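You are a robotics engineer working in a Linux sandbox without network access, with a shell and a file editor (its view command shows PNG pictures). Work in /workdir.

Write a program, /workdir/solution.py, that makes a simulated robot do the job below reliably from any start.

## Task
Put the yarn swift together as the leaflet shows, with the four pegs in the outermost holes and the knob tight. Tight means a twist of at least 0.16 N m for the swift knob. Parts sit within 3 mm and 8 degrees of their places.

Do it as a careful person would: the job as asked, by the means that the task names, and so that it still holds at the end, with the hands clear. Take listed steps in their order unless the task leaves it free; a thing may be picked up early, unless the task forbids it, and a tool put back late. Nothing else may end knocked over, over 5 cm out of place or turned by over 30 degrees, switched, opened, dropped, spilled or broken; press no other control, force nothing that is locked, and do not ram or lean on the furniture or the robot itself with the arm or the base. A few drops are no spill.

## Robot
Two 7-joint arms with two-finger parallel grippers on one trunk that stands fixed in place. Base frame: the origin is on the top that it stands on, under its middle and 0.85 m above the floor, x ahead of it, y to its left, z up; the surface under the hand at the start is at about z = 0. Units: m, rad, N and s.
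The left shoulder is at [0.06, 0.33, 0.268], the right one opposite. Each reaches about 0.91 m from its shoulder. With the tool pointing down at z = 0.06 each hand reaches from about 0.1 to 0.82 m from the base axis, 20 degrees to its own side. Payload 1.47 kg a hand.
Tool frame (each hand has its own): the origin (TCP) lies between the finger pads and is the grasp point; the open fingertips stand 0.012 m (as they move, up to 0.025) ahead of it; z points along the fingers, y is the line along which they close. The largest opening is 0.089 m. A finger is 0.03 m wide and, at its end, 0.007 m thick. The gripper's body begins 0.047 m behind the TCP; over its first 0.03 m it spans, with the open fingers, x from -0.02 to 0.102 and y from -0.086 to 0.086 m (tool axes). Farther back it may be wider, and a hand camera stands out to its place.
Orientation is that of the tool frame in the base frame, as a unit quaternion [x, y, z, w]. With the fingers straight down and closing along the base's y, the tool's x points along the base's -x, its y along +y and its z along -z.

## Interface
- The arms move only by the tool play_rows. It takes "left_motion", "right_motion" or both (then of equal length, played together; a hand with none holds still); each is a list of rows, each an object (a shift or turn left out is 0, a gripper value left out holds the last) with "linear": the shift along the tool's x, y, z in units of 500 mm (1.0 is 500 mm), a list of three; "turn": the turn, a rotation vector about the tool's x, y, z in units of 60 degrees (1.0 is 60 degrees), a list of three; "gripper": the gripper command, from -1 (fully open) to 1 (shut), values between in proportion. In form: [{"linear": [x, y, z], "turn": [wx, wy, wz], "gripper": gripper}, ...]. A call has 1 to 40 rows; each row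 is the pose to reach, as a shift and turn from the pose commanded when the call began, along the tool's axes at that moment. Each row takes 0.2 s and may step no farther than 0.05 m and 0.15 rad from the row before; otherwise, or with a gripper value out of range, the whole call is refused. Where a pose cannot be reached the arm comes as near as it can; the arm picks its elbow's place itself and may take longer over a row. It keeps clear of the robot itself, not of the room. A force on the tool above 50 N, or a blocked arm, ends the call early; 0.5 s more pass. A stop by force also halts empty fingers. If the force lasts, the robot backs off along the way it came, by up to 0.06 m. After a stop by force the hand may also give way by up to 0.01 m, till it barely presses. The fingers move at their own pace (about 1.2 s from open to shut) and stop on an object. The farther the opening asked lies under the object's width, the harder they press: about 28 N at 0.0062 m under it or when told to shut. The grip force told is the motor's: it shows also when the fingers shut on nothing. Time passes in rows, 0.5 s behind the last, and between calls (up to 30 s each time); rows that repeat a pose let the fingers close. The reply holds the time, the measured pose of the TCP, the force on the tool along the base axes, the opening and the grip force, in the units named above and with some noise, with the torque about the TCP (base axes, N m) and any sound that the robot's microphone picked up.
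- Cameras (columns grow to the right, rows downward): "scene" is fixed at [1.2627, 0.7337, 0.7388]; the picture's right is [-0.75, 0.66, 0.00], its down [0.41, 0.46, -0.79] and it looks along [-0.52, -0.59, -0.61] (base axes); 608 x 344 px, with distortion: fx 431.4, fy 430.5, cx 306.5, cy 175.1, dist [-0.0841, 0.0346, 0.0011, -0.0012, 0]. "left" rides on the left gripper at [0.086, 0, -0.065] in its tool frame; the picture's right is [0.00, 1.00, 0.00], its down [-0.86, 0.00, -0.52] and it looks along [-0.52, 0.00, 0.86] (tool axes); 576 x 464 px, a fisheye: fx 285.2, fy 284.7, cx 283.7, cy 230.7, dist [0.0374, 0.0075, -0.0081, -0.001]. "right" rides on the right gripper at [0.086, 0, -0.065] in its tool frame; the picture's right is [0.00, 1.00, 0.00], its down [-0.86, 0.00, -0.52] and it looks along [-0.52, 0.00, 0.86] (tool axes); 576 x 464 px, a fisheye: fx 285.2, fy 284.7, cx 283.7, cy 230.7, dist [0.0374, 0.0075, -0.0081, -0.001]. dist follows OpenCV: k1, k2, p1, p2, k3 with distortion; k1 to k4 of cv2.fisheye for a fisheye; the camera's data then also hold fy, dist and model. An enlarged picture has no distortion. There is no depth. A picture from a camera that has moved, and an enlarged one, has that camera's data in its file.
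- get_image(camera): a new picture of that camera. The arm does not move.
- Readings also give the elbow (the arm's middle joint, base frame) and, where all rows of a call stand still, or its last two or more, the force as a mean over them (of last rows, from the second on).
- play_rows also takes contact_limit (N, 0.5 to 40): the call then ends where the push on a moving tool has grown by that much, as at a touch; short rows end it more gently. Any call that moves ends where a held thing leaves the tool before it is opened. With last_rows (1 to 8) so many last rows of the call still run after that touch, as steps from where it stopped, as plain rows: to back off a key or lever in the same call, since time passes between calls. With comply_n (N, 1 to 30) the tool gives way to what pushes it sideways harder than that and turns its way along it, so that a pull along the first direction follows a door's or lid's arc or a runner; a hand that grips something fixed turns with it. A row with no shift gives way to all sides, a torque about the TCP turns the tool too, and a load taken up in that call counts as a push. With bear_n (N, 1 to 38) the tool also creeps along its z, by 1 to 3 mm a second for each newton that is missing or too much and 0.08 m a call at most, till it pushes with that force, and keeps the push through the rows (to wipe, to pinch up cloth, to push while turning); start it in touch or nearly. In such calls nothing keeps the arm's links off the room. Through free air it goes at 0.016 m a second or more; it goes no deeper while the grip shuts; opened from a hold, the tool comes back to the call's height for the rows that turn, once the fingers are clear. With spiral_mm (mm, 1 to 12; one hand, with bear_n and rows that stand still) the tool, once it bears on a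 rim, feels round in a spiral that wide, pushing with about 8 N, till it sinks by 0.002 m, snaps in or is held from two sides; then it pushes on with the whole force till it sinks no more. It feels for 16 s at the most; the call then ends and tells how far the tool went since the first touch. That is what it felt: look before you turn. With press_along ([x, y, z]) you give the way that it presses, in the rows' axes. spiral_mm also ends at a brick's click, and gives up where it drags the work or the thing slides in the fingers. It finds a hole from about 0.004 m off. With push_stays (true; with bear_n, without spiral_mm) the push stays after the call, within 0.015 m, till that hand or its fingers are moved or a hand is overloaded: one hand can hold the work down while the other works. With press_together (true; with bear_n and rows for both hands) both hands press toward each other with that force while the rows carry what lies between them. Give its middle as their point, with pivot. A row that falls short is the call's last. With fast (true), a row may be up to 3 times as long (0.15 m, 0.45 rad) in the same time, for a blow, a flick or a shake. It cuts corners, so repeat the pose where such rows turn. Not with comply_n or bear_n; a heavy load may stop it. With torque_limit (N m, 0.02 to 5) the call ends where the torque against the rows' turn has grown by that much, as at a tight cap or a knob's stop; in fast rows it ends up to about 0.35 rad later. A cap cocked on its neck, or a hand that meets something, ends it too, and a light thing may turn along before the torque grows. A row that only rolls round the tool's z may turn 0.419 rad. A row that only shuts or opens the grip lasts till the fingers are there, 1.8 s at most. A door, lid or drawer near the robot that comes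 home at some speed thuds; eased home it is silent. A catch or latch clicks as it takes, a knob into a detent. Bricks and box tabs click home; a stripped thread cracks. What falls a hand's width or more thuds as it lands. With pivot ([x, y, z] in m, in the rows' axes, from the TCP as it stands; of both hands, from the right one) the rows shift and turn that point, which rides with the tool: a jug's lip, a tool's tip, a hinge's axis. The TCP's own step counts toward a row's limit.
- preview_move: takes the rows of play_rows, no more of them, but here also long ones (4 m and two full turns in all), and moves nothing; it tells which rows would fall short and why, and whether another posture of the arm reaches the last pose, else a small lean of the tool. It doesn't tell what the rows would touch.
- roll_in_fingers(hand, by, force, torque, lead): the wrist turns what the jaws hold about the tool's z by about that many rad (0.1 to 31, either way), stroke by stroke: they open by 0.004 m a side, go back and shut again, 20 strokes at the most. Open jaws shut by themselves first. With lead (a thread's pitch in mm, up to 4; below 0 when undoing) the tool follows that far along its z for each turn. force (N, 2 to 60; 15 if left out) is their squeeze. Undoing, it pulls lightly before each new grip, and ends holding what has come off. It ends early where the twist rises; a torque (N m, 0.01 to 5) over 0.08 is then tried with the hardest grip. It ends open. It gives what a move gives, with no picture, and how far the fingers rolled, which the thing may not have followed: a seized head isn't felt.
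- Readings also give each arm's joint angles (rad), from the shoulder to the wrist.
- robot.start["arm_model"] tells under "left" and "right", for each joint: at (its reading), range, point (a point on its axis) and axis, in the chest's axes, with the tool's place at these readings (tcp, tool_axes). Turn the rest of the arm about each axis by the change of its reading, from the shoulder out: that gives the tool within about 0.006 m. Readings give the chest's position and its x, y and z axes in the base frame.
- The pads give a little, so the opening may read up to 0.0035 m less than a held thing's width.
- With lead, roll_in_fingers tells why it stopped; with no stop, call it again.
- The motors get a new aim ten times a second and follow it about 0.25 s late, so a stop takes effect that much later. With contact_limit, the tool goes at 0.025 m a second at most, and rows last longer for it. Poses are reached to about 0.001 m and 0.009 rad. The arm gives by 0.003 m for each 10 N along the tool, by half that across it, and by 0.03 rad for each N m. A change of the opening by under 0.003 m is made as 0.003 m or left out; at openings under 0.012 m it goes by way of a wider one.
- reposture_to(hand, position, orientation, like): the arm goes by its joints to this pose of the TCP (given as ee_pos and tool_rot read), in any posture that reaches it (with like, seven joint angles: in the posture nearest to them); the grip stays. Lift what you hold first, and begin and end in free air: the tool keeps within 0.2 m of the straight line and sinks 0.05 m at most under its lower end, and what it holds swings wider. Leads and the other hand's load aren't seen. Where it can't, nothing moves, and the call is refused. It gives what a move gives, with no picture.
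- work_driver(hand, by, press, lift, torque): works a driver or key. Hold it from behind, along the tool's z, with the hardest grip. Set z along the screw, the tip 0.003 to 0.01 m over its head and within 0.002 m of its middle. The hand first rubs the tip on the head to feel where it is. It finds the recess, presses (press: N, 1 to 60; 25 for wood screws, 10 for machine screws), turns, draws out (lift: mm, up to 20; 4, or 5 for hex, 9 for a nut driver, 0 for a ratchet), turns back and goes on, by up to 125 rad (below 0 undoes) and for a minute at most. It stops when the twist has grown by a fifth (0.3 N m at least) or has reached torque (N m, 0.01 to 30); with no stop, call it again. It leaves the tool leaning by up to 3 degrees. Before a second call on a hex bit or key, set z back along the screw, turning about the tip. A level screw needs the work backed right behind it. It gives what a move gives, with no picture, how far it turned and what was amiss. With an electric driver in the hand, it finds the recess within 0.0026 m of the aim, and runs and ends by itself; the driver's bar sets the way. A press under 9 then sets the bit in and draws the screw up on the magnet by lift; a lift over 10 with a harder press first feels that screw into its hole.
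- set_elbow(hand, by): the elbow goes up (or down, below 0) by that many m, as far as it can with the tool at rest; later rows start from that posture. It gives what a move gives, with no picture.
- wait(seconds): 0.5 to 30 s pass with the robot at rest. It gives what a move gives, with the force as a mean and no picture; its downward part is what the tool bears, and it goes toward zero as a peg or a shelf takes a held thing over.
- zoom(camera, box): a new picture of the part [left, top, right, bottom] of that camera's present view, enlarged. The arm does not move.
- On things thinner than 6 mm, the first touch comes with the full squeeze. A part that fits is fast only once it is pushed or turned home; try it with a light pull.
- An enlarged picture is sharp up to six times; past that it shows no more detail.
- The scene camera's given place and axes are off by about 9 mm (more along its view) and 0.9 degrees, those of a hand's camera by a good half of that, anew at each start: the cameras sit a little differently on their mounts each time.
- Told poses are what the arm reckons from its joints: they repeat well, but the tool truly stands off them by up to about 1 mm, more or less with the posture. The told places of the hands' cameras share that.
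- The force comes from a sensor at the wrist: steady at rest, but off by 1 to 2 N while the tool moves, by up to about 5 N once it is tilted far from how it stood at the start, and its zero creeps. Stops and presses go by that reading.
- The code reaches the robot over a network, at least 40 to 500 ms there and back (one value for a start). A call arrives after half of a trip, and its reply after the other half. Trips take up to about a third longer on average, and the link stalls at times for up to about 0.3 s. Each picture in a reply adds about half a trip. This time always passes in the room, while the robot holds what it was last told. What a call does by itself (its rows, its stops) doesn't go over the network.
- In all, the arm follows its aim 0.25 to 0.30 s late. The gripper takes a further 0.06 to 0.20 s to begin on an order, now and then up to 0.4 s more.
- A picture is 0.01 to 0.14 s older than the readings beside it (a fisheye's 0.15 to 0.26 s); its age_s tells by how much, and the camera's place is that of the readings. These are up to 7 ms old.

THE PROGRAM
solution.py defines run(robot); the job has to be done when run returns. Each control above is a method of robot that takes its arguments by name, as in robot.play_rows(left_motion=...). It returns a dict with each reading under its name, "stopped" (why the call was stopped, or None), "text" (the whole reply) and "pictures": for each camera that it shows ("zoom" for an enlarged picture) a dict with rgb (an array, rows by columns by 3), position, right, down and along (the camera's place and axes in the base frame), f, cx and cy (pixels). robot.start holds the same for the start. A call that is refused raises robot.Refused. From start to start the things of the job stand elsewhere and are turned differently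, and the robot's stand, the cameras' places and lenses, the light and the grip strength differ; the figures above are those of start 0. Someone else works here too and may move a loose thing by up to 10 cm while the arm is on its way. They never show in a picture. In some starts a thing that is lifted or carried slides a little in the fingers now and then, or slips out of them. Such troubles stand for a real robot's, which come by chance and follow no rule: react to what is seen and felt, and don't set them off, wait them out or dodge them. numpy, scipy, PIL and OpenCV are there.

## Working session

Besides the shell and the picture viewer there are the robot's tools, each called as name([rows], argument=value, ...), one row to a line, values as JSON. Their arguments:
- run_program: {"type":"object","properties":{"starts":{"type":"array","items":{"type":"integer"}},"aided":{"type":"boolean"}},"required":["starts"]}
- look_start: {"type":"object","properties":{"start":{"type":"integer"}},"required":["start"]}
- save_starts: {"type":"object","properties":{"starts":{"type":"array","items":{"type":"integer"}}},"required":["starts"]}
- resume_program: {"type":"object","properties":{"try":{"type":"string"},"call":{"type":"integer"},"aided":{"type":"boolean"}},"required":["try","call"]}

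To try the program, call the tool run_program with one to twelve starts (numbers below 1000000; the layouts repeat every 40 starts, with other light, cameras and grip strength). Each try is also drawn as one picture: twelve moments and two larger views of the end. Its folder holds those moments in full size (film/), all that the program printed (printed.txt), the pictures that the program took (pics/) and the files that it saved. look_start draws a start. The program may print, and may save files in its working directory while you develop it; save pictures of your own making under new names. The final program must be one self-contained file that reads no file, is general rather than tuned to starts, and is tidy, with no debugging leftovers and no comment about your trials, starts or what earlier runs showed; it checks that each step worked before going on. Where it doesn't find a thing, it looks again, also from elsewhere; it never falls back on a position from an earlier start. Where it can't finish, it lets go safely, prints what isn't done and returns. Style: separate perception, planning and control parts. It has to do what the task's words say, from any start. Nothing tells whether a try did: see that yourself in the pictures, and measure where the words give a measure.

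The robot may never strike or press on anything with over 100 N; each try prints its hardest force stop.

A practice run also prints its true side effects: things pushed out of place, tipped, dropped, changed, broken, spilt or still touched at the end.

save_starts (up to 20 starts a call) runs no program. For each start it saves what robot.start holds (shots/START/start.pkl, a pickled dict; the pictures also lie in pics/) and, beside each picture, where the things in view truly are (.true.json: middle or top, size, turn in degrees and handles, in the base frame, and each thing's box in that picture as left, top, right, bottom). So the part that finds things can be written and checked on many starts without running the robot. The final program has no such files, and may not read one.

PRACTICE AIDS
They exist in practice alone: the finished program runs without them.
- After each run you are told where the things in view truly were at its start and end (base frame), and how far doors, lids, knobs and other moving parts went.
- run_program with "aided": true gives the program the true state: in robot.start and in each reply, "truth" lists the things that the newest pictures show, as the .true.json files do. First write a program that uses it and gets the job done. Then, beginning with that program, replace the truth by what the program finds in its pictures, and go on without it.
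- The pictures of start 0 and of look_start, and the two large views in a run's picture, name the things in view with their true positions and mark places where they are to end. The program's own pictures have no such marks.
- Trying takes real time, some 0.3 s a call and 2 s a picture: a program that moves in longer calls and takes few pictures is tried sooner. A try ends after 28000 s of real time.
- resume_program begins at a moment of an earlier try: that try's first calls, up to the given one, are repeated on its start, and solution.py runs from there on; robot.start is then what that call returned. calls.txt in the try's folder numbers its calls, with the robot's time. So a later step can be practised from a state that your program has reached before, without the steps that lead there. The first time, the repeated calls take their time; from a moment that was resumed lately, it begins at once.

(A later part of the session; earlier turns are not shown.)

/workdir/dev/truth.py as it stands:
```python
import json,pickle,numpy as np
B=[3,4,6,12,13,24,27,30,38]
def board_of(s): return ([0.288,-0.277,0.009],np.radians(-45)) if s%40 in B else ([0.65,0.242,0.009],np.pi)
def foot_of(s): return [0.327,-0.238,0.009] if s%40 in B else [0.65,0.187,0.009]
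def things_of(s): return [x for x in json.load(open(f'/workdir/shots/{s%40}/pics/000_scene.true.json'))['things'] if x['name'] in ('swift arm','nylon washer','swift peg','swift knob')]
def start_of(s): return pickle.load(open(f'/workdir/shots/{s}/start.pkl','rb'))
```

```bash
cd /workdir && cat src/e_plan.py; cat /tmp/t7.py; cat dev/lib.py
```

```text
# ======================================================================================
# Planning: arm postures
# ======================================================================================

SIDES = ('left', 'right')
DOWN = np.diag([-1.0, 1.0, -1.0])       # the tool's axes with the fingers straight down
ELBOW_OUT = np.radians(22)              # the preferred lean of the elbow, away from the other arm


class Arm:
    """The kinematics and the bulk of one arm."""

    def __init__(self, start, side):
        model = start['arm_model'][side]
        chest = pose(start['chest position'], np.array(start['chest axes']).T)
        self.outward = 1.0 if side == 'left' else -1.0
        self.rest = np.array(model['at'])
        self.low, self.high = np.array(model['range']).T
        self.points = place(chest, np.array(model['point']))
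        self.axes = unit(np.array(model['axis']) @ axes(chest).T)
        self.rest_tool = chest @ pose(model['tcp'], Rotation.from_matrix(np.array(model['tool_axes']).T).as_matrix())
        self.shoulder, _, upper, elbow, wrist, _, flange = self.points
        inward = -0.075 * self.outward * self.axes[1]
        bulk = [(1, self.shoulder + inward, self.shoulder + 0.3 * (upper - self.shoulder) + inward, 2, 0.06),
                (1, self.shoulder, upper, 4, 0.06), (3, elbow, elbow + 0.07 * self.outward * self.axes[3], 2, 0.058),
                (3, elbow, wrist, 6, 0.062), (5, flange, flange - 0.05 * self.axes[6] * np.sign(
                    self.axes[6] @ axis(self.rest_tool, 2)), 2, 0.048)]
        self.carrier = np.concatenate([[joint] * count for joint, _, _, count, _ in bulk])
        self.centres = np.concatenate([np.linspace(a, b, count) for _, a, b, count, _ in bulk])
        self.radii = np.concatenate([[radius] * count for *_, count, radius in bulk])

    def frames(self, q):
        """For each joint, the motion of the link behind it from where it is at the model's readings."""
        T, out = pose(), []
        for j in range(7):
            turn = spin(self.axes[j], q[..., j] - self.rest[j])
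            T = T @ pose(self.points[j] - turn @ self.points[j], turn)
            out.append(T)
        return np.stack(out, -3)

    def tool(self, q):
        return self.frames(q)[..., 6, :, :] @ self.rest_tool

    def spheres(self, q, carried):
        """Centres and radii of the spheres that cover the links and, after them, what the tool carries."""
        frames = self.frames(q)
        links = frames[..., self.carrier, :, :]
        centres = rotate(axes(links), self.centres) + origin(links)
        tool = frames[..., 6, :, :] @ self.rest_tool
        return np.concatenate([centres, place(tool, carried[:, :3])], -2), np.concatenate([self.radii, carried[:, 3]])

    def postures(self, tools, samples=88):
        """Inverse kinematics, by stepping through the last joint: (tool index, joint angles, elbow lean, stretch)."""
        a, (S, _, _, E, W, _, F) = self.axes, self.points
        index = np.repeat(np.arange(len(tools)), samples)
        d7 = np.tile(np.linspace(self.low[6] + 0.05, self.high[6] - 0.05, samples) - self.rest[6], len(tools))
        motion, back = (tools @ inverse(self.rest_tool))[index], spin(a[6], -d7)
        reach = rotate(axes(motion), back @ (W - F) + F) + origin(motion) - S
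        u, v = W - E, S - E
        across = length(np.cross(u, a[3])) * length(np.cross(v, a[3]))
        cos4 = (u @ u + v @ v - 2 * (u @ a[3]) * (v @ a[3]) - dot(reach, reach)) / (2 * across)
        index, d7, R6, reach, cos4 = (x[np.abs(cos4) < 1] for x in (index, d7, axes(motion) @ back, reach, cos4))
        fold = angle_about(a[3], u, v)
        d4 = fold - np.sign(fold) * np.arccos(cos4)
        R4, line = spin(a[3], d4), unit(reach)
        aim = swing(R4 @ u - v, line)
        a5, a6 = aim @ R4 @ a[4], R6 @ a[5]
        along = dot(a5, line) * dot(a6, line)
        cosine, sine = dot(a5, a6) - along, dot(np.cross(line, a5), a6)
        ratio = (a[4] @ a[5] - along) / np.maximum(np.hypot(cosine, sine), 1e-9)
        R3 = spin(line, np.arctan2(sine, cosine) + [[1], [-1]] * np.arccos(np.clip(ratio, -1, 1))) @ aim
        lean = -self.outward * angle_about(line, Z, R3 @ -v)
        branch, keep = np.nonzero((np.abs(ratio) < 1) & (np.abs(lean - ELBOW_OUT) < 0.9))
        R3, lean = R3[branch, keep], lean[branch, keep]
        upper, wrist = R3 @ a[2], (R3 @ R4[keep]).swapaxes(1, 2) @ R6[keep]
        d1 = angle_about(a[0], a[1], np.array([1, -1])[:, None, None] * np.cross(a[0], upper))
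        d2 = angle_about(a[1], a[2], rotate(spin(a[0], -d1), upper))
        d3 = angle_about(a[2], a[1], spin(a[1], -d2) @ spin(a[0], -d1) @ R3 @ a[1])
        d5 = angle_about(a[4], a[5], wrist @ a[5])
        d6 = angle_about(a[5], a[4], spin(a[4], -d5) @ wrist @ a[4])
        middle = (self.low + self.high) / 2
        q = wrap(np.stack(np.broadcast_arrays(d1, d2, d3, d4[keep], d5, d6, d7[keep]), -1) + self.rest - middle) + middle
        branch, good = np.nonzero(np.all((q > self.low + 0.03) & (q < self.high - 0.03), -1) & (np.abs(q[..., 2]) < 1.9))
        return index[keep][good], q[branch, good], lean[good], length(reach[keep][good])


def least_of_each(index, cost, values, count):
    """For each index below count: the value with the least cost, and that cost (inf where there is none)."""
    order = np.argsort(-cost)
    best, least = np.zeros((count, values.shape[1])), np.full(count, np.inf)
    best[index[order]], least[index[order]] = values[order], cost[order]
    return best, least


def gaps(solids, centres, radii, margin=0.0):
    """For each solid, how near the spheres come to it (over the last axis of spheres)."""
    return np.array([(s.distance(centres, margin) - radii).min(-1) for s in solids] + [np.ones(centres.shape[:-2])])


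def sphere_gap(centres, radii, others, other_radii):
    return (length(centres[..., :, None, :] - others[..., None, :, :]) - radii[:, None] - other_radii).min((-1, -2))


def shortfall(gap, wanted):
    """0 where the gap is as wanted or more, 1 where it is shut."""
    return np.maximum(1 - gap / wanted, 0)


def between(a, b, count):
    """Evenly spaced poses from a to b."""
    share = np.linspace(0, 1, count)[:, None]
    turn = Rotation.from_matrix(axes(b) @ axes(a).T).as_rotvec()
    return nudged(a, share * np.concatenate([origin(b) - origin(a), turn]))


def backed_off(tools, distance):
    return shifted(tools, -distance * axis(tools, 2))


# ======================================================================================
# Planning: grasps, placings, viewpoints and routes
# ======================================================================================

COARSE_HAND = np.concatenate([PALM_SPHERES[21:], mm([[0, 35, -20, 35], [0, -35, -20, 35], [0, 0, 5, 25]])])
HOVER, LIFT, RETREAT = 0.07, 0.03, 0.05


def approach_opening(kind):
    return kind.width + 0.013


def release_opening(kind):
    return kind.width + 0.008


def hand_spheres(*openings):
    return np.concatenate([PALM_SPHERES] + [finger_spheres(opening) for opening in openings])


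def part_spheres(kind, hold):
    """Spheres that cover a held part, in the tool frame."""
    half = kind.solids[0].half
    radius = half.min()
    centres = lattice(*[np.linspace(radius - h, h - radius, int(np.ceil(1.2 * (h - radius) / radius)) + 1) for h in half])
    return np.column_stack([place(hold, centres), np.full(len(centres), radius)])


def holds(kind):
    """The ways to hold a part, as its poses in the tool frame; the fingertips end above its underside."""
    out, tip = [], fingertip(kind.width)
    for lean in np.radians(kind.leans):
        R = spin(Y, lean) @ DOWN
        low_side = -np.sign(lean)
        anchor = [0, 0, tip - 0.016] if kind is PEG else [0.007 * low_side * (kind.sides != 2), 0, tip - 0.006]
        height = kind.grip_span[0] - (R @ [0.0145 * low_side, 0, tip])[2]
        out.append(inverse(pose(height * Z - level(R @ anchor), R)))
    return np.array(out)


def pad_contact(kind, hold):
    """Over what length the pads lie against a part held so."""
    points = place(hold, np.linspace(*kind.grip_span, 30)[:, None] * Z)
    depth = fingertip(kind.width) - PAD_INSET - points[..., 2]
    inside = (np.abs(points[..., 0]) < PAD_HALF_WIDTH) & (depth > 0) & (depth < PAD_LENGTH)
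    return inside.mean(-1) * np.ptp(kind.grip_span)


def turns_about(kind, T):
    """The part's pose, turned about its own z in all the ways that leave it looking the same."""
    count = kind.sides or 24
    if kind is KNOB:
        T = T @ pose(R=spin(Z, np.pi / 12))
    elif not kind.sides and abs(axis(T, 2)[2]) < 0.99:
        T = T @ pose(R=spin(Z, angle_about(axis(T, 2), axis(T, 1), np.cross(Z, axis(T, 2)))))
    return T @ pose(R=spin(Z, np.arange(count) * 2 * np.pi / count))


@dataclass
class Goal:
    """Where a part is to sit, the straight way down to there, and how far short of it the fingers let go."""
    pose: np.ndarray
    depth: float
    short: float = 0.0015
    upright: bool = False           # the tool has to stand along the part's axis


@dataclass
class Reach:
    """A tool pose for one hand, and the posture in which the arm comes to it."""
    side: str
    tool: np.ndarray
    posture: np.ndarray
    cost: float


class Planner:
    def __init__(self, start, scene):
        self.arms = {side: Arm(start, side) for side in SIDES}
        self.scene = scene
        self.trunk = [Solid(pose(0.35 * Z), np.array([0.04, 0.04, 0.35]), True)] + [
            Solid(pose(level(arm.shoulder) + 0.165 * Z), np.array([0.066, 0.066, 0.165]), True) for arm in self.arms.values()]

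    def exposure(self, side, centres, radii, ceiling):
        """How far the spheres dip below the ceiling away from the board, where nothing is known of the table."""
        away = np.minimum(self.scene.off_board(centres) - 0.09, length(level(centres - self.arms[side].shoulder)) - 0.15)
        return np.minimum(np.clip(away + radii, 0, 0.1), np.clip(ceiling - centres[..., 2] + radii, 0, 0.1)).max(-1) / 0.1

    def body_gap(self, side, centres, radii):
        """How near the forearm and hand come to the trunk, to their own upper arm and to the table."""
        carrier = self.arms[side].carrier
        near, far = np.sum(carrier == 1), len(carrier) - 5
        outer, outer_radii = centres[..., far:, :], radii[far:]
        own = sphere_gap(outer, outer_radii, centres[..., :near, :], radii[:near])
        trunk = gaps(self.trunk, centres[..., near:, :], radii[near:]).min(0)
        table = (centres[..., near:len(carrier), 2] - radii[near:len(carrier)]).min(-1) - 0.1
        return np.minimum(np.minimum(own, trunk), table + 0.04)

    def postures(self, side, tools, near=None):
        """The easiest posture for each tool pose and its cost; with near, the nearest posture and how far it is."""
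        arm = self.arms[side]
        index, q, lean, stretch = arm.postures(tools)
        if near is not None:
            return least_of_each(index, np.abs(q - np.broadcast_to(near, (len(tools), 7))[index]).max(1), q, len(tools))
        centres, radii = arm.spheres(q, COARSE_HAND)
        gap = self.body_gap(side, centres, radii)
        other = level(self.arms[SIDES[side == 'left']].shoulder)
        crowding = Solid(pose(other + 0.25 * Z), np.array([0.085, 0.085, 0.25]), True).distance(centres) - radii
        cost = (((lean - ELBOW_OUT) / 0.45) ** 2 + 3 * shortfall(np.minimum(q - arm.low, arm.high - q).min(1), 0.35) ** 2
                + 2 * (np.maximum(stretch - 0.61, 0) / 0.03) ** 2 + 3 * (np.abs(q[:, 4]) > 1.75)
                + 6 * shortfall(gap, 0.05) ** 2 + 6 * shortfall(crowding.min(1), 0.06) ** 2
                + 3 * self.exposure(side, centres, radii, 0.3))
        return least_of_each(index, np.where(gap > 0.005, cost, np.inf), q, len(tools))

    def crowding(self, paths, spheres, solids):
        """The cost of how near the hand comes to things along each path of tool poses; inf where it touches."""
        centres = place(paths, spheres[:, :3]).reshape(len(paths), -1, 3)
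        radii, middle = np.tile(spheres[:, 3], paths.shape[1]), origin(paths).mean((0, 1))
        room = gaps([s for s in solids if s.distance(middle) < 0.22], centres, radii, 0.002)
        floor = gaps(self.scene.ground(), centres, radii).min(0)
        cost = (0.008 / (np.maximum(room, 0) + 0.004)) ** 2
        return np.where((room.min(0) > 0) & (floor > 0), cost.sum(0), np.inf)

    def rate(self, side, tools, cost, stops, now):
        """Adds the arm's cost to that of each tool pose; the arm comes from stops[0] and passes the others."""
        cost, postures = cost.copy(), np.zeros((len(tools), 7))
        live = np.flatnonzero(np.isfinite(cost))
        if len(live):
            q, strain = self.postures(side, tools[live])
            cost[live] += strain
            live, q = live[np.isfinite(strain)], q[np.isfinite(strain)]
        for stop in stops[::-1] if len(live) else ():
            postures[live], change = self.postures(side, stop[live], q)
            cost[live] += np.where(change < 0.9, change, np.inf)
        return cost + 0.25 * np.abs(postures - now).max(1), postures

    def grasp_paths(self, tools):
        return np.stack([backed_off(tools, d) for d in np.linspace(0, HOVER, 5)] + [shifted(tools, LIFT * Z)], 1)

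    def grasps(self, thing, side, now, ways=None):
        """Tool poses that take the thing, with their costs and postures; a row for each way to hold it."""
        kind, solids = thing.kind, self.scene.solids([thing])
        ways = holds(kind) if ways is None else ways
        frames = turns_about(kind, thing.pose)
        tools = (frames[None] @ inverse(ways)[:, None]).reshape(-1, 4, 4)
        spheres = hand_spheres(approach_opening(kind), kind.width)
        under = [s for s in solids if s.pose[2, 3] + s.half[2] < thing.pose[2, 3]]
        depth = gaps(self.scene.ground() + under, place(tools, spheres[:, :3]), spheres[:, 3]).min(0)
        tools = shifted(tools, np.clip(0.0008 - depth, 0, 0.02)[:, None] * Z)
        contact = pad_contact(kind, inverse(tools) @ thing.pose)
        cost = np.where(contact > 0.003, 0.008 / (contact + 1e-6), np.inf) + 1.5 * angle_between(axis(tools, 2), -Z)
        live = np.isfinite(cost)
        if live.any():
            cost[live] += self.crowding(self.grasp_paths(tools[live]), spheres, solids)
        cost, postures = self.rate(side, tools, cost, [backed_off(tools, HOVER), shifted(tools, LIFT * Z)], now)
        return [x.reshape(len(ways), len(frames), *x.shape[1:]) for x in (tools, cost, postures)]

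    def placings(self, thing, goal, side, now, ways):
        """Tool poses that set the held thing down at the goal, with their costs and postures; a row for each hold."""
        kind = thing.kind
        frames = turns_about(kind, shifted(goal.pose, goal.short * Z))
        tools = (frames[None] @ inverse(ways)[:, None]).reshape(-1, 4, 4)
        lean = angle_between(axis(tools, 2), -Z)
        above = shifted(tools, (goal.depth + 0.02) * Z)
        paths = np.stack([tools, shifted(tools, goal.depth / 2 * Z), above, backed_off(tools, RETREAT / 2),
                          backed_off(tools, RETREAT)], 1)
        cost = self.crowding(paths, hand_spheres(release_opening(kind)), self.scene.solids([thing])) + 1.5 * lean
        cost[goal.upright & (lean > 0.1)] = np.inf
        cost, postures = self.rate(side, tools, cost, [above, backed_off(tools, RETREAT)], now)
        return [x.reshape(len(ways), len(frames), *x.shape[1:]) for x in (tools, cost, postures)]

    def pick(self, thing, goal, joints, bias):
        """The best grasp of the thing from which the same hand can put it at the goal; None if there is none."""
        best = None
        for side in sorted(bias, key=bias.get):
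            if best is not None and best.cost < bias[side] + 3:
                break
            tools, cost, postures = self.grasps(thing, side, joints[side])
            usable = np.isfinite(cost).any(1)
            if usable.any():
                onward = self.placings(thing, goal, side, joints[side], holds(thing.kind)[usable])[1]
                cost[usable] += onward.min(1)[:, None] + bias[side]
                best = min(filter(None, [best, cheapest(side, tools, cost, postures)]), key=lambda r: r.cost, default=None)
        return best

    def put(self, thing, goal, side, now, hold):
        return cheapest(side, *self.placings(thing, goal, side, now, hold[None]))

    def viewpoints(self, target, distance, side, now, mount, opening, avoid=(), without=()):
        """The best tool pose for looking down on the target, from another side than the places to avoid."""
        yaw, tilt, across, up = np.radians(lattice(np.arange(0, 360, 30), [0, 15, 30], [-22, 0, 22], [0, 22])).T
        R = spin(Z, yaw) @ spin(Y, tilt) @ DOWN
        sight = rotate(R @ axes(mount), unit(np.stack([np.tan(across), -np.tan(up), np.ones_like(up)], -1)))
        eyes = target - distance * sight
        tools = pose(eyes - R @ origin(mount), R)
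        solids, spheres = self.scene.solids(), hand_spheres(opening)
        room = gaps(solids + self.scene.ground(), place(tools, spheres[:, :3]), spheres[:, 3]).min(0)
        cost = np.where(room > 0.025, 6 * angle_between(sight, -Z) ** 2, np.inf)
        rays = np.linspace(target - 0.02 * sight, eyes, 25, axis=1)
        cost += 8 * shortfall(gaps(self.scene.solids(without), rays, 0.0).min(0), 0.018) * bool(without)
        for eye in avoid:
            cost += 8 * shortfall(angle_between(eyes - target, eye - target), 0.6)
        return cheapest(side, tools, *self.rate(side, tools, cost, [tools], now))

    def raised(self, side, tool, posture, height):
        """The tool brought up to the height, and in toward the shoulder as far as its reach needs; with its posture."""
        if tool[2, 3] >= height:
            return tool, posture
        inward = unit(level(self.arms[side].shoulder - origin(tool)))
        tools = shifted(tool, (height - tool[2, 3]) * Z + np.array([0, 0.015, 0.03, 0.06, 0.1, 0.15])[:, None] * inward)
        postures, change = self.postures(side, tools, posture)
        best = np.argmin(change + 0.25 * np.arange(len(tools)))
        return (tools[best], postures[best]) if change[best] < 1.2 else (tool, posture)

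    def path_cost(self, side, postures, spheres, solids, wanted, tools=None):
        """The risk of going through these postures; with tools, the hand follows those poses exactly."""
        centres, radii = self.arms[side].spheres(postures, spheres)
        if tools is not None:
            centres[:, -len(spheres):] = place(tools, spheres[:, :3])
        moving = len(self.arms[side].carrier) - 5
        room = gaps(solids + self.scene.ground(), centres[:, moving:], radii[moving:]).min(0)
        room = room - min(room[0], room[-1], 0) * (tools is not None)
        body = self.body_gap(side, centres, radii)
        return (10 * shortfall(room.min(), wanted) + 100 * (room.min() < -0.001) + 10 * shortfall(body.min(), 0.02)
                + 4 * self.exposure(side, centres, radii, 0.32).mean())

    def routes(self, side, tool, posture, goal, spheres, without=()):
        """Ways to the goal, the safest first: (cost, pose to rise to, posture to swing to or None, postures passed)."""
        solids, found = self.scene.solids(without), []
        if length(origin(goal.tool) - origin(tool)) < 0.15 and np.abs(goal.posture - posture).max() < 0.6:
            way = np.linspace(posture, goal.posture, 12)
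            found.append((self.path_cost(side, way, spheres, solids, 0.008, between(tool, goal.tool, 12)) - 1, tool, None, way))
        for height in (0.0, 0.17, 0.21, 0.25, 0.3, 0.36):
            up, up_posture = self.raised(side, tool, posture, height)
            over, over_posture = self.raised(side, goal.tool, goal.posture, height)
            legs = [np.linspace(a, b, count) for a, b, count in
                    ((posture, up_posture, 8), (up_posture, over_posture, 30), (over_posture, goal.posture, 8))]
            cost = (self.path_cost(side, legs[1], spheres, solids, 0.03) + 3 * height
                    + 0.3 * self.path_cost(side, legs[0], spheres, solids, 0.003, between(tool, up, 8))
                    + 0.3 * self.path_cost(side, legs[2], spheres, solids, 0.003, between(over, goal.tool, 8)))
            found.append((cost, up, over_posture, np.concatenate(legs)))
        return sorted(found, key=lambda route: route[0])

    def arm_gap(self, side, postures, spheres, other_postures):
        """For each posture of the other arm, how near this arm comes to its outer links in any of its postures."""
        other = self.arms[SIDES[side == 'left']]
        centres, radii = self.arms[side].spheres(postures[::3], spheres)
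        others, other_radii = other.spheres(other_postures, COARSE_HAND)
        outer = np.sum(other.carrier == 1) - 1
        return sphere_gap(centres.reshape(-1, 3), np.tile(radii, len(centres)), others[:, outer:], other_radii[outer:])

    def parking(self, side, now, other_postures, other_spheres):
        """A high posture before the arm's own shoulder, turned outward as far as the other arm's work needs."""
        arm = self.arms[side]
        out, yaw = np.radians(lattice(np.arange(0, 101, 20), np.arange(0, 360, 45))).T
        tools = pose(level(arm.shoulder) + 0.33 * heading(arm.outward * out) + 0.37 * Z, spin(Z, yaw) @ DOWN)
        cost, postures = self.rate(side, tools, 1.5 * out, [tools], now)
        room = self.arm_gap(SIDES[side == 'left'], other_postures, other_spheres, postures)
        return cheapest(side, tools, cost + 20 * shortfall(room, 0.12), postures)


def cheapest(side, tools, cost, postures):
    best = np.unravel_index(np.argmin(cost), cost.shape)
    return Reach(side, tools[best], postures[best], cost[best]) if np.isfinite(cost[best]) else None


# ======================================================================================
# Planning: the places of the parts
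# ======================================================================================

def spindle_goal(foot, kind, underside, angle=0.0):
    """The goal of a part that goes over the spindle till its underside is that high above the foot's sole."""
    T = pose(origin(foot.pose) + (underside + kind.height / 2) * Z, spin(Z, angle))
    short = ARM_HEIGHT / 2 + 0.0005 if kind is UPPER_ARM else 0.0015
    return Goal(T, SPINDLE_TOP - underside, short, kind is KNOB)


def arm_goal(foot, kind, angle):
    return spindle_goal(foot, kind, HUB_TOP + WASHER_HEIGHT, angle)


def peg_goal(arm_pose, end):
    """The goal of a peg in the outermost hole at that end (1 or -1) of an arm."""
    return Goal(arm_pose @ pose([end * HOLES[-1], 0, ARM_HEIGHT / 2 + PEG_LENGTH / 2 - TENON]), TENON)


def cross_angle(planner, foot, arms, later, joints, bias):
    """The bearing for the lower arm that leaves the most room for the arms, the holes and the parts taken later."""
    angles = np.radians(np.arange(0, 180, 7.5))
    total = np.zeros(len(angles))
    laid = [[Thing(kind, arm_goal(foot, kind, a + turn).pose) for a in angles]
            for kind, turn in ((LOWER_ARM, 0), (UPPER_ARM, np.pi / 2))]
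    others = planner.scene.solids([foot, *arms]) + planner.trunk
    for i, pair in enumerate(zip(*laid)):
        spheres = np.concatenate([part_spheres(arm.kind, arm.pose) for arm in pair])
        total[i] += 60 * shortfall(gaps(others, spheres[:, :3], spheres[:, 3]).min(), 0.035) ** 2
    for thing in [arms[1], *later]:
        options = [(tools, cost + bias[side]) for side in bias for tools, cost, _ in [planner.grasps(thing, side, joints[side])]]
        tools, cost = (np.concatenate([x.reshape(-1, *x.shape[2:]) for x in part]) for part in zip(*options))
        best = np.argsort(cost)[:40]
        paths, spheres = planner.grasp_paths(tools[best]), hand_spheres(approach_opening(thing.kind))
        for i, (lower, upper) in enumerate(zip(*laid)):
            solids = lower.solids() + (upper.solids() if thing is not arms[1] else [])
            movable = thing.kind in (WASHER, KNOB)
            least = np.min(cost[best] + planner.crowding(paths, spheres, solids))
            total[i] += min(least - np.nan_to_num(cost[best[0]], posinf=0), 6 if movable else 30)
    peg, ways = Thing(PEG, pose()), holds(PEG)[[0, 3, 4]]
    for i in np.argsort(total)[:6]:
        for arm in (laid[0][i], laid[1][i]):
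            goals = [(Thing(arm.kind, pose()), arm_goal(foot, arm.kind, bearing(axis(arm.pose, 0))), holds(arm.kind)[:3])]
            for thing, goal, hold in goals + [(peg, peg_goal(arm.pose, end), ways) for end in (1, -1)]:
                scene_things, planner.scene.things = planner.scene.things, [t for t in planner.scene.things if t not in arms]
                costs = [planner.placings(thing, goal, side, joints[side], hold)[1].min() + bias[side] for side in bias
                         if length(origin(goal.pose) - planner.arms[side].shoulder) < 0.9]
                planner.scene.things = scene_things
                total[i] += 0.5 * min([40, *costs])
        total[i] -= 1000
    return angles[np.argmin(total)]
exec(open('/workdir/dev/lib.py').read())
def truth_scene(s):
    p,yaw=board_of(s); sc=Scene(pose(p,spin(Z,yaw))); sc.things.append(Thing(FOOT,pose(foot_of(s))))
    for x in things_of(s):
        k={'nylon washer':WASHER,'swift peg':PEG,'swift knob':KNOB}.get(x['name']) or (LOWER_ARM if x['tilt']<90 else UPPER_ARM)
        c=np.array(x['centre']); R=spin(Z,np.radians(x['yaw']))
        if 5<x['tilt']<90:
            g=unit(np.array([sc.off_board(c+.001*v)-sc.off_board(c) for v in AXES])); R=spin(np.cross(Z,g),np.radians(x['tilt']))
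        if k is PEG: c[2]=.0705
        if k is KNOB and x['tilt']<5: c[2]=sc.ground_height(c)+.0115
        sc.things.append(Thing(k,pose(c,R)))
    sc.racks=racks_under([t for t in sc.things if t.kind is PEG],sc.board); return sc
if __name__=='__main__':
  for s in (0,3):
    st=start_of(s); sc=truth_scene(s); P=Planner(st,sc); J={h:np.array(st[h+'_joint angles']) for h in SIDES}; bias={'left':0,'right':3} if s not in B else {'left':3,'right':0}
    foot=sc.things[0]; of=lambda k:[t for t in sc.things if t.kind is k]; arms=of(LOWER_ARM)+of(UPPER_ARM); W=sorted(of(WASHER),key=lambda t:length(origin(t.pose)-origin(foot.pose)))
    t0=time.time(); a=cross_angle(P,foot,arms,W[1:]+of(KNOB)+of(PEG),J,bias); print('angle',np.degrees(a),time.time()-t0)
    def do(t,g):
        t0=time.time(); r=P.pick(t,g,J,bias)
        if r is None: print(t.kind.name,'NONE'); t.pose=g.pose; return
        hold=inverse(r.tool)@t.pose; p=P.put(t,g,r.side,r.posture,hold)
        d=lambda T:'yaw %4.0f tilt %3.0f'%(np.degrees(bearing(-axis(T,0))),np.degrees(np.arcsin(axis(T,0)[2])))
        print('%-8s'%t.kind.name[-8:],origin(t.pose)[:2],r.side,'%.1f'%r.cost,d(r.tool),r.posture,'->',p and (d(p.tool),round(p.cost,1)),'%.1fs'%(time.time()-t0)); t.pose=g.pose
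    do(W[0],spindle_goal(foot,WASHER,HUB_TOP)); do(arms[0],arm_goal(foot,LOWER_ARM,a)); do(arms[1],arm_goal(foot,UPPER_ARM,a+np.pi/2))
    do(W[1],spindle_goal(foot,WASHER,.075)); do(of(KNOB)[0],spindle_goal(foot,KNOB,SPINDLE_TOP-KNOB_SEAT))
    G=[peg_goal(t.pose,e) for t in arms for e in (1,-1)]; S=P.arms['left'].shoulder
    for t,g in zip(sorted(of(PEG),key=lambda t:length(origin(t.pose)-S)),sorted(G,key=lambda g:length(origin(g.pose)-S))): do(t,g)
import glob as _g
for _f in sorted(_g.glob('/workdir/src/*.py')): exec(compile(open(_f).read(),_f,'exec'))
exec('\n'.join(open('/workdir/dev/dims.py').read().split('\n')[1:])); exec(open('/workdir/dev/truth.py').read())
import time
```

```bash
cd /workdir && cat dev/xlib.py dev/dims.py dev/truth.py dev/mont.py dev/last.sh; cat solution.py | tail -80
```

```text
MODEL0={'arm_model': {'left': {'at': [1.32977, -0.85591, -0.94475, 2.21814, -0.65729, 1.52804, -2.51537], 'range': [[-3.05433, 3.05433], [-2.02458, 2.05949], [-3.05433, 3.05433], [-0.05236, 3.15905], [-3.05433, 3.05433], [-1.65806, 3.10669], [-3.05433, 3.05433]], 'point': [[0.06, 0.33, 0.0], [0.06, 0.33, 0.0], [0.0072, 0.5449, 0.1921], [0.0533, 0.5354, 0.2153], [0.3605, 0.3718, 0.262], [0.3605, 0.3718, 0.262], [0.422, 0.3271, 0.1651]], 'axis': [[0.0, 0.0, -1.0], [0.9711, 0.2386, 0.0], [0.1802, -0.7334, -0.6555], [0.4422, 0.6557, -0.612], [-0.8095, 0.5855, 0.0424], [0.586, 0.8103, -0.002], [0.0008, 0.0018, 1.0]], 'slides': [False, False, False, False, False, False, False], 'tcp': [0.4219, 0.3268, 0.0153], 'tool_axes': [[-1.0, -0.0002, 0.0008], [-0.0002, 1.0, -0.0018], [-0.0008, -0.0018, -1.0]]}, 'right': {'at': [0.04887, 0.38868, 0.62046, 1.44286, -0.22637, 1.38178, -2.46493], 'range': [[-3.05433, 3.05433], [-2.02458, 2.05949], [-3.05433, 3.05433], [-0.05236, 3.15905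], [-3.05433, 3.05433], [-1.65806, 3.10669], [-3.05433, 3.05433]], 'point': [[0.06, -0.33, 0.0], [0.06, -0.33, 0.0], [0.1709, -0.3246, 0.2712], [0.2089, -0.2921, 0.255], [0.4932, -0.0862, 0.2649], [0.4932, -0.0862, 0.2649], [0.5525, -0.0386, 0.1679]], 'axis': [[0.0, 0.0, 1.0], [-0.0489, 0.9988, 0.0], [0.3785, 0.0185, 0.9254], [-0.5772, 0.7863, 0.2204], [0.7659, 0.6149, -0.1878], [-0.6261, 0.7798, -0.0001], [0.0002, 0.0, -1.0]], 'slides': [False, False, False, False, False, False, False], 'tcp': [0.5525, -0.0386, 0.0181], 'tool_axes': [[-1.0, 0.0002, -0.0002], [0.0002, 1.0, 0.0], [0.0002, 0.0, -1.0]]}}, 'chest axes': [[1.0, 0.0, 0.0], [0.0, 1.0, 0.0], [0.0, 0.0, 1.0]], 'chest position': [-0.0, -0.0001, 0.2679]}
import numpy as np
from scipy.spatial.transform import Rotation as Rot
_LOG=open('log.txt','w')
_print=print
def print(*a): _print(*a,file=_LOG,flush=True)
np.set_printoptions(precision=4, suppress=True, linewidth=200)

def toolR(yaw, tilt=0.0):
    """yaw: heading (deg) of the direction -x_tool (the way the camera looks); tilt: fingers lean towards that heading."""
    R0 = np.diag([-1., 1., -1.])
    return Rot.from_euler('z', yaw, degrees=True).as_matrix() @ Rot.from_euler('y', -tilt, degrees=True).as_matrix() @ R0

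class X:
    def __init__(s, robot):
        s.r = robot; s.model = dict(MODEL0);  s.last = robot.start; s.truth = robot.start.get('truth')
    def upd(s, rep):
        if 'left_ee_pos' in rep: s.last = rep
        if rep.get('truth'): s.truth = rep['truth']
        return rep
    def pose(s, h):
        return np.array(s.last[h+'_ee_pos']), Rot.from_quat(s.last[h+'_tool_rot']).as_matrix()
    def rows(s, h, way, step=0.04, turn=0.13, grip=None, hold=0):
        p0, R0 = s.pose(h); pa, Ra = p0, R0; rows = []
        for p, R in way:
            p = np.array(p, float); R = Ra if R is None else R
            w = Rot.from_matrix(Ra.T @ R).as_rotvec()
            n = max(1, int(np.ceil(max(np.linalg.norm(p-pa)/step, np.linalg.norm(w)/turn))))
            for i in range(1, n+1):
                pi = pa + (p-pa)*i/n; Ri = Ra @ Rot.from_rotvec(w*i/n).as_matrix()
                row = {'linear': list(R0.T@(pi-p0)/0.5), 'turn': list(Rot.from_matrix(R0.T@Ri).as_rotvec()/np.radians(60))}
                if grip is not None: row['gripper'] = 1-2*grip/0.0889
                rows.append(row)
            pa, Ra = p, R
        return rows + [rows[-1]]*hold
    def move(s, h, p, R=None, step=0.04, turn=0.13, grip=None, hold=0, say='', quiet=False, **kw):
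        rep = s.upd(s.r.play_rows(**{h+'_motion': s.rows(h, [(p, R)], step, turn, grip, hold)}, **kw))
        (quiet and not rep['stopped'] and 'reach' not in rep['text']) or s.say(h, say or 'move', p); return rep
    def rel(s, h, d, **kw):
        return s.move(h, s.pose(h)[0]+np.array(d), **kw)
    def fine(s, h, p, R=None, **kw):
        s.move(h, p, R, **kw); return s.move(h, p, R)
    def grip(s, h, w):
        rep = s.upd(s.r.play_rows(**{h+'_motion': [{'gripper': float(np.clip(1-2*w/0.0889,-1,1))}]})); s.say(h, 'grip'); return rep
    def wait(s, h, t=0.5):
        rep = s.upd(s.r.wait(seconds=t)); s.say(h, 'wait'); return rep
    def say(s, h, tag, p=None):
        l = s.last
        print(f"{l['time']:.0f} {tag} pos={l[h+'_ee_pos']}", '' if p is None else f"err={np.round((np.array(l[h+'_ee_pos'])-p)*1000,1)}", f"F={l[h+'_contact_force']} M={l[h+'_moment']} w={l[h+'_width']} g={l[h+'_grip_force']} stop={l['stopped']}", s.extra(l))
    def extra(s, l):
        return ' | '.join(x for x in l['text'].split('\n') if not x.startswith(('left_', 'right_', 'time', 'chest','left joints','right joints','hardest','stops so')))
    def things(s, cam='scene', names=('swift','washer')):
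        rep = s.upd(s.r.get_image(camera=cam))
        t = s.truth
        t = t['things'] if isinstance(t, dict) and 'things' in t else t
        return [x for x in t if any(n in x['name'] for n in names)]
    def step(s, h, d=(0,0,0), n=1, hold=0, w=(0,0,0), say='step', **kw):
        R = s.pose(h)[1]
        rows = [{'linear': list(R.T@np.array(d)*i/n/0.5), 'turn': list(R.T@np.array(w)*i/n/np.radians(60))} for i in range(1, n+1)]
        rep = s.upd(s.r.play_rows(**{h+'_motion': rows+[rows[-1]]*hold}, **kw)); s.say(h, say); return rep
    def zoom_at(s, h, p, half=50):
        pos, R = s.pose(h)
        c = pos + R@[0.086,0,-0.065]; A = R@np.array([[0,1,0],[-0.856,0,-0.517],[-0.517,0,0.856]]).T
        v = A.T@(np.array(p)-c); th = np.arctan2(np.hypot(*v[:2]), v[2]); uv = v[:2]/np.hypot(*v[:2])*th*(1+0.0374*th**2)*285+[284,231]
        return s.upd(s.r.zoom(camera=h, box=[int(uv[0]-half), int(uv[1]-half), int(uv[0]+half), int(uv[1]+half)]))
    def go(s, h, p, R=None, **kw):
        return s.move(h, p, R, quiet=True, **kw)
    def travel(s, h, p, R, sw=20):
        k = Kinematics(s.model, h); Q = k.postures(np.array(p,float), R, 720); q = np.array(s.last[h+'_joint angles'])
        margin = np.minimum(Q-k.low, k.high-Q).min(1)
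        cost = np.abs(np.degrees(k.swivel(Q))-sw)/20 + np.abs(Q-q)[:,:6].max(1)*0.5 + 10*np.maximum(0,0.3-margin) + 3*(np.abs(Q[:,2])>1.6)
        best = Q[np.argmin(cost)]
        rep = s.upd(s.r.reposture_to(hand=h, position=[float(v) for v in p], orientation=list(Rot.from_matrix(R).as_quat()), like=list(best)))
        q2 = np.array(rep[h+'_joint angles'])
        print(f"{rep['time']:.0f} travel", np.round(p,3), 'q', q2, 'dq %.2f'%np.abs(q2-best).max(), 'sw %.0f'%np.degrees(k.swivel(q2)), rep['stopped'] or '', s.extra(rep))
    def sw(s, h):
        print('   q', s.last[h+'_joint angles'], 'sw %.0f'%np.degrees(Kinematics(s.model, h).swivel(np.array(s.last[h+'_joint angles']))))
    def show(s, cam='scene', names=('swift','washer')):
        for x in s.things(cam, names): print('    ', x['name'], x['centre'], x.get('yaw'), x.get('tilt'), x.get('foot_top_z'))
exec(open('/workdir/src/a_base.py').read()); exec(open('/workdir/src/b_kit.py').read()); exec(open('/workdir/src/c_fit.py').read())
import pickle
from PIL import Image
np.set_printoptions(precision=2,suppress=True,linewidth=200)
def draw(view,shape,T,crop=True,size=400):
    S=3; im=cv2.resize(view.rgb.astype('u1'),None,fx=S,fy=S,interpolation=cv2.INTER_CUBIC)
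    p,n=outline(view,shape,T); s=view.project(place(T,p)); g,t=find_edges(view,shape,s,n,3)
    for a,gi,ti in zip(s,g,t): cv2.circle(im,tuple(((a+.5)*S-.5).round().astype(int)),3,(0,255,0) if abs(gi)<1 and ti>.4 else (255,0,0),-1)
    if crop and len(s):
        c=(s.min(0)+s.max(0))/2*S; h=(np.ptp(s,axis=0).max()/2+15)*S; im=cv2.getRectSubPix(im,(int(2*h),int(2*h)),tuple(c))
    return cv2.resize(im,(size,size),interpolation=cv2.INTER_AREA)
def sheet(ims,cols=4,name='m1.png'):
    ims=ims+[0*ims[0]]*(-len(ims)%cols); Image.fromarray(np.vstack([np.hstack(ims[i:i+cols]) for i in range(0,len(ims),cols)])).save('/workdir/'+name)
def fit_dims(make,x0,sig,cases,reaches=(10,8,6,4,3,3,3,3)):
    """make(x,k)->(shape,T) for case k; linearised via nearest point on the perturbed outline."""
    x=np.array(x0,float); sig=np.array(sig,float)
    for reach in reaches:
        A=[np.diag(1/sig)];b=[(x0-x)/sig];res=[]
        for k,v in enumerate(cases):
            sh,T=make(x,k); p,n=outline(v,sh,T); s=v.project(place(T,p)); g,t=find_edges(v,sh,s,n,reach); J=[]
            for j in range(len(x)):
                h=sig[j]*0.02; x2=x.copy(); x2[j]+=h; sh2,T2=make(x2,k); p2,n2=outline(v,sh2,T2); s2=v.project(place(T2,p2))
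                i=length(s[:,None]-s2).argmin(1); d=dot(s2[i]-s,unit(n+n2[i])); J.append(np.where(length(s2[i]-s)<4,d/h,0))
            r=np.sqrt(t/(1+(g/(0.25*reach))**2)**1.5)*2; A.append(np.array(J).T*r[:,None]); b.append(g*r); res.append(np.median(np.abs(g[t>.4])))
        A=np.concatenate(A);b=np.concatenate(b); C=np.linalg.inv(A.T@A); x=x+C@A.T@b
    return x,np.sqrt(np.diag(C)),np.array(res)
D=pickle.load(open('/workdir/runs/014_start0/data.pkl','rb')); C0=np.load('/workdir/dev/corr0.npy')
def toolT(r,h): return pose(r[h+'_ee_pos'],Rotation.from_quat(r[h+'_tool_rot']).as_matrix())
import json
def load_pic(path):
    c=json.load(open(path+'.json')); c['rgb']=np.array(Image.open(path+'.png').convert('RGB')); return c
def vec(C): return np.r_[origin(C)*1000,np.degrees(Rotation.from_matrix(axes(C)).as_rotvec())]
def corr(x): x=np.array(x,float); return pose(x[:3]/1000,spin(np.radians(x[3:6])))
import json,pickle,numpy as np
B=[3,4,6,12,13,24,27,30,38]
def board_of(s): return ([0.288,-0.277,0.009],np.radians(-45)) if s%40 in B else ([0.65,0.242,0.009],np.pi)
def foot_of(s): return [0.327,-0.238,0.009] if s%40 in B else [0.65,0.187,0.009]
def things_of(s): return [x for x in json.load(open(f'/workdir/shots/{s%40}/pics/000_scene.true.json'))['things'] if x['name'] in ('swift arm','nylon washer','swift peg','swift knob')]
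def start_of(s): return pickle.load(open(f'/workdir/shots/{s}/start.pkl','rb'))
import sys,glob
from PIL import Image, ImageDraw
def mont(fs,out='/workdir/m1.png',cols=3,w=480):
    ims=[Image.open(f).convert('RGB') for f in fs]
    ims=[i.resize((w,int(i.height*w/i.width))) for i in ims]
    h=max(i.height for i in ims); cols=min(cols,len(ims))
    im=Image.new('RGB',(w*cols,h*((len(ims)+cols-1)//cols)))
    for k,(i,f) in enumerate(zip(ims,fs)):
        ImageDraw.Draw(i).text((3,3),f.split('/')[-1],fill=(255,0,255)); im.paste(i,(w*(k%cols),h*(k//cols)))
    im.save(out)
if __name__=='__main__':
    a=sys.argv[1:]; cols=int(a[0]); w=int(a[1]); mont(a[2:],cols=cols,w=w)
d=$(ls -d /workdir/runs/* | tail -1); echo $d; f=$(find $d -name log.txt); cut -c1-${W:-240} $f; ls $d/pics/*zoom.png >/dev/null 2>&1 && python3 /workdir/dev/mont.py ${1:-4} ${2:-400} $d/pics/*zoom.png
        q = np.asarray(q, float)
        R = np.broadcast_to(np.eye(3), q.shape[:-1] + (3, 3)); t = np.zeros(q.shape[:-1] + (3,))
        out = []
        for j in range(7):
            turn = spin(self.axes[j], q[..., j] - self.q0[j])
            t = t + apply(R, self.points[j] - apply(turn, self.points[j])); R = R @ turn
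            out.append((R, t))
        return out
    def tool(self, q):
        R, t = self.frames(q)[-1]
        return apply(R, self.tool_p) + t, R @ self.tool_R
    def postures(self, p, R, count=240):
        a, S, E, W, F = self.axes, self.shoulder, self.points[3], self.points[4], self.points[6]
        d7 = np.linspace(self.low[6], self.high[6], count) - self.q0[6]
        G = R @ self.tool_R.T
        back = spin(a[6], -d7)
        R6 = G @ back
        reach = (apply(back, W - F) + F - self.tool_p) @ G.T + p - S
        u, v = W - E, S - E
        u_in, v_in = u - a[3] * (u @ a[3]), v - a[3] * (v @ a[3])
        cos4 = (u @ u + v @ v - 2 * (u @ a[3]) * (v @ a[3]) - dot(reach, reach)) / (2 * np.linalg.norm(u_in) * np.linalg.norm(v_in))
        keep = np.abs(cos4) < 1
        if not keep.any(): return np.zeros((0, 7))
        d7, R6, reach = d7[keep], R6[keep], unit(reach[keep])
        fold = angle_about(a[3], u, v)
        d4 = fold - np.sign(fold) * np.arccos(cos4[keep])
        R4 = spin(a[3], d4)
        bent = unit(apply(R4, u) - v)
        aim = spin(unit(np.cross(bent, reach)), np.arccos(np.clip(dot(bent, reach), -1, 1)))
        a5, a6 = apply(aim @ R4, a[4]), apply(R6, a[5])
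        along = dot(a5, reach) * dot(a6, reach)
        A, B = dot(a5, a6) - along, dot(np.cross(reach, a5), a6)
        ratio = (a[4] @ a[5] - along) / np.maximum(np.hypot(A, B), 1e-9)
        found = []
        for branch in (1, -1):
            R3 = spin(reach, np.arctan2(B, A) + branch * np.arccos(np.clip(ratio, -1, 1))) @ aim
            upper = apply(R3, a[2])
            for sign in (1, -1):
                d1 = angle_about(a[0], a[1], sign * np.cross(a[0], upper))
                R1 = spin(a[0], d1)
                d2 = angle_about(a[1], a[2], apply(R1.swapaxes(1, 2), upper))
                d3 = angle_about(a[2], a[1], apply((R1 @ spin(a[1], d2)).swapaxes(1, 2) @ R3, a[1]))
                rest = (R3 @ R4).swapaxes(1, 2) @ R6
                d5 = angle_about(a[4], a[5], apply(rest, a[5]))
                d6 = angle_about(a[5], a[4], apply(spin(a[4], -d5) @ rest, a[4]))
                q = np.stack([d1, d2, d3, d4, d5, d6, d7], -1) + self.q0
                middle = (self.low + self.high) / 2
                q = wrap(q - middle) + middle
                found.append(q[(np.abs(ratio) < 1) & np.all((q > self.low) & (q < self.high), -1)])
        return np.concatenate(found)
    def joints(self, q):
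        f = self.frames(q)
        return [apply(f[j][0], self.points[j]) + f[j][1] for j in (3, 4, 6)]
    def swivel(self, q):
        E, W, F = self.joints(q)
        return -self.outward * angle_about(unit(W - self.shoulder), UP, E - self.shoulder)
import pickle
def run(robot):
    x = X(robot); x.model=robot.start; out=[]
    A = robot.start['left_ee_pos'][1]>0.15
    h,o = ('left','right') if A else ('right','left')
    def keep(tag,r,h):
        c=list(r['pictures'].values())[0]; out.append(dict(tag=tag,hand=h,pic=c,read={k:v for k,v in x.last.items() if k.startswith(h+'_')},truth=r['truth']))
    def fingers(h,ws):
        for w in ws:
            x.grip(h,w); x.wait(h)
            keep('fingers',robot.zoom(camera=h,box=[120,200,448,464] if w>0.06 else [170,220,398,448]),h)
    fingers(o,[0.0889])
    x.travel(o,[0.38,-0.3 if A else 0.33,0.36],toolR(100))
    c=np.array([0.6,0.27,0.2]) if A else np.array([0.36,-0.33,0.2])
    x.travel(h,c,toolR(180)); fingers(h,[0.0889,0.05,0.0889])
    for yaw in (60,120,180,240,300):
        x.travel(h,c,toolR(yaw)); x.wait(h); keep('raw',robot.get_image(camera=h),h)
        keep('wide',robot.zoom(camera=h,box=[140,20,428,308]),h)
    if FULL:
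        for name,p,yaw in [('foot',[0.65,0.187,0.06],135),('foot',[0.65,0.187,0.06],250),('knob',[0.407,0.237,0.02],135),('knob',[0.407,0.237,0.02],300),('washer',[0.535,0.128,0.014],120),('peg',[0.425,0.187,0.08],100),('peg',[0.46,0.187,0.04],270),('arm',[0.39,0.34,0.029],100),('arm',[0.75,0.282,0.029],100)]:
            R=toolR(yaw); p=np.array(p); t=p+R[:,0]*0.05 if name in('foot','peg') else p.copy(); t[2]=0.17
            if p[0]>0.7: t[0]-=0.05
            x.travel(h,t,R); x.wait(h); keep(name,x.zoom_at(h,p,{'foot':110,'peg':110,'arm':90}.get(name,45)),h)
    pickle.dump(out,open('data.pkl','wb'))
```

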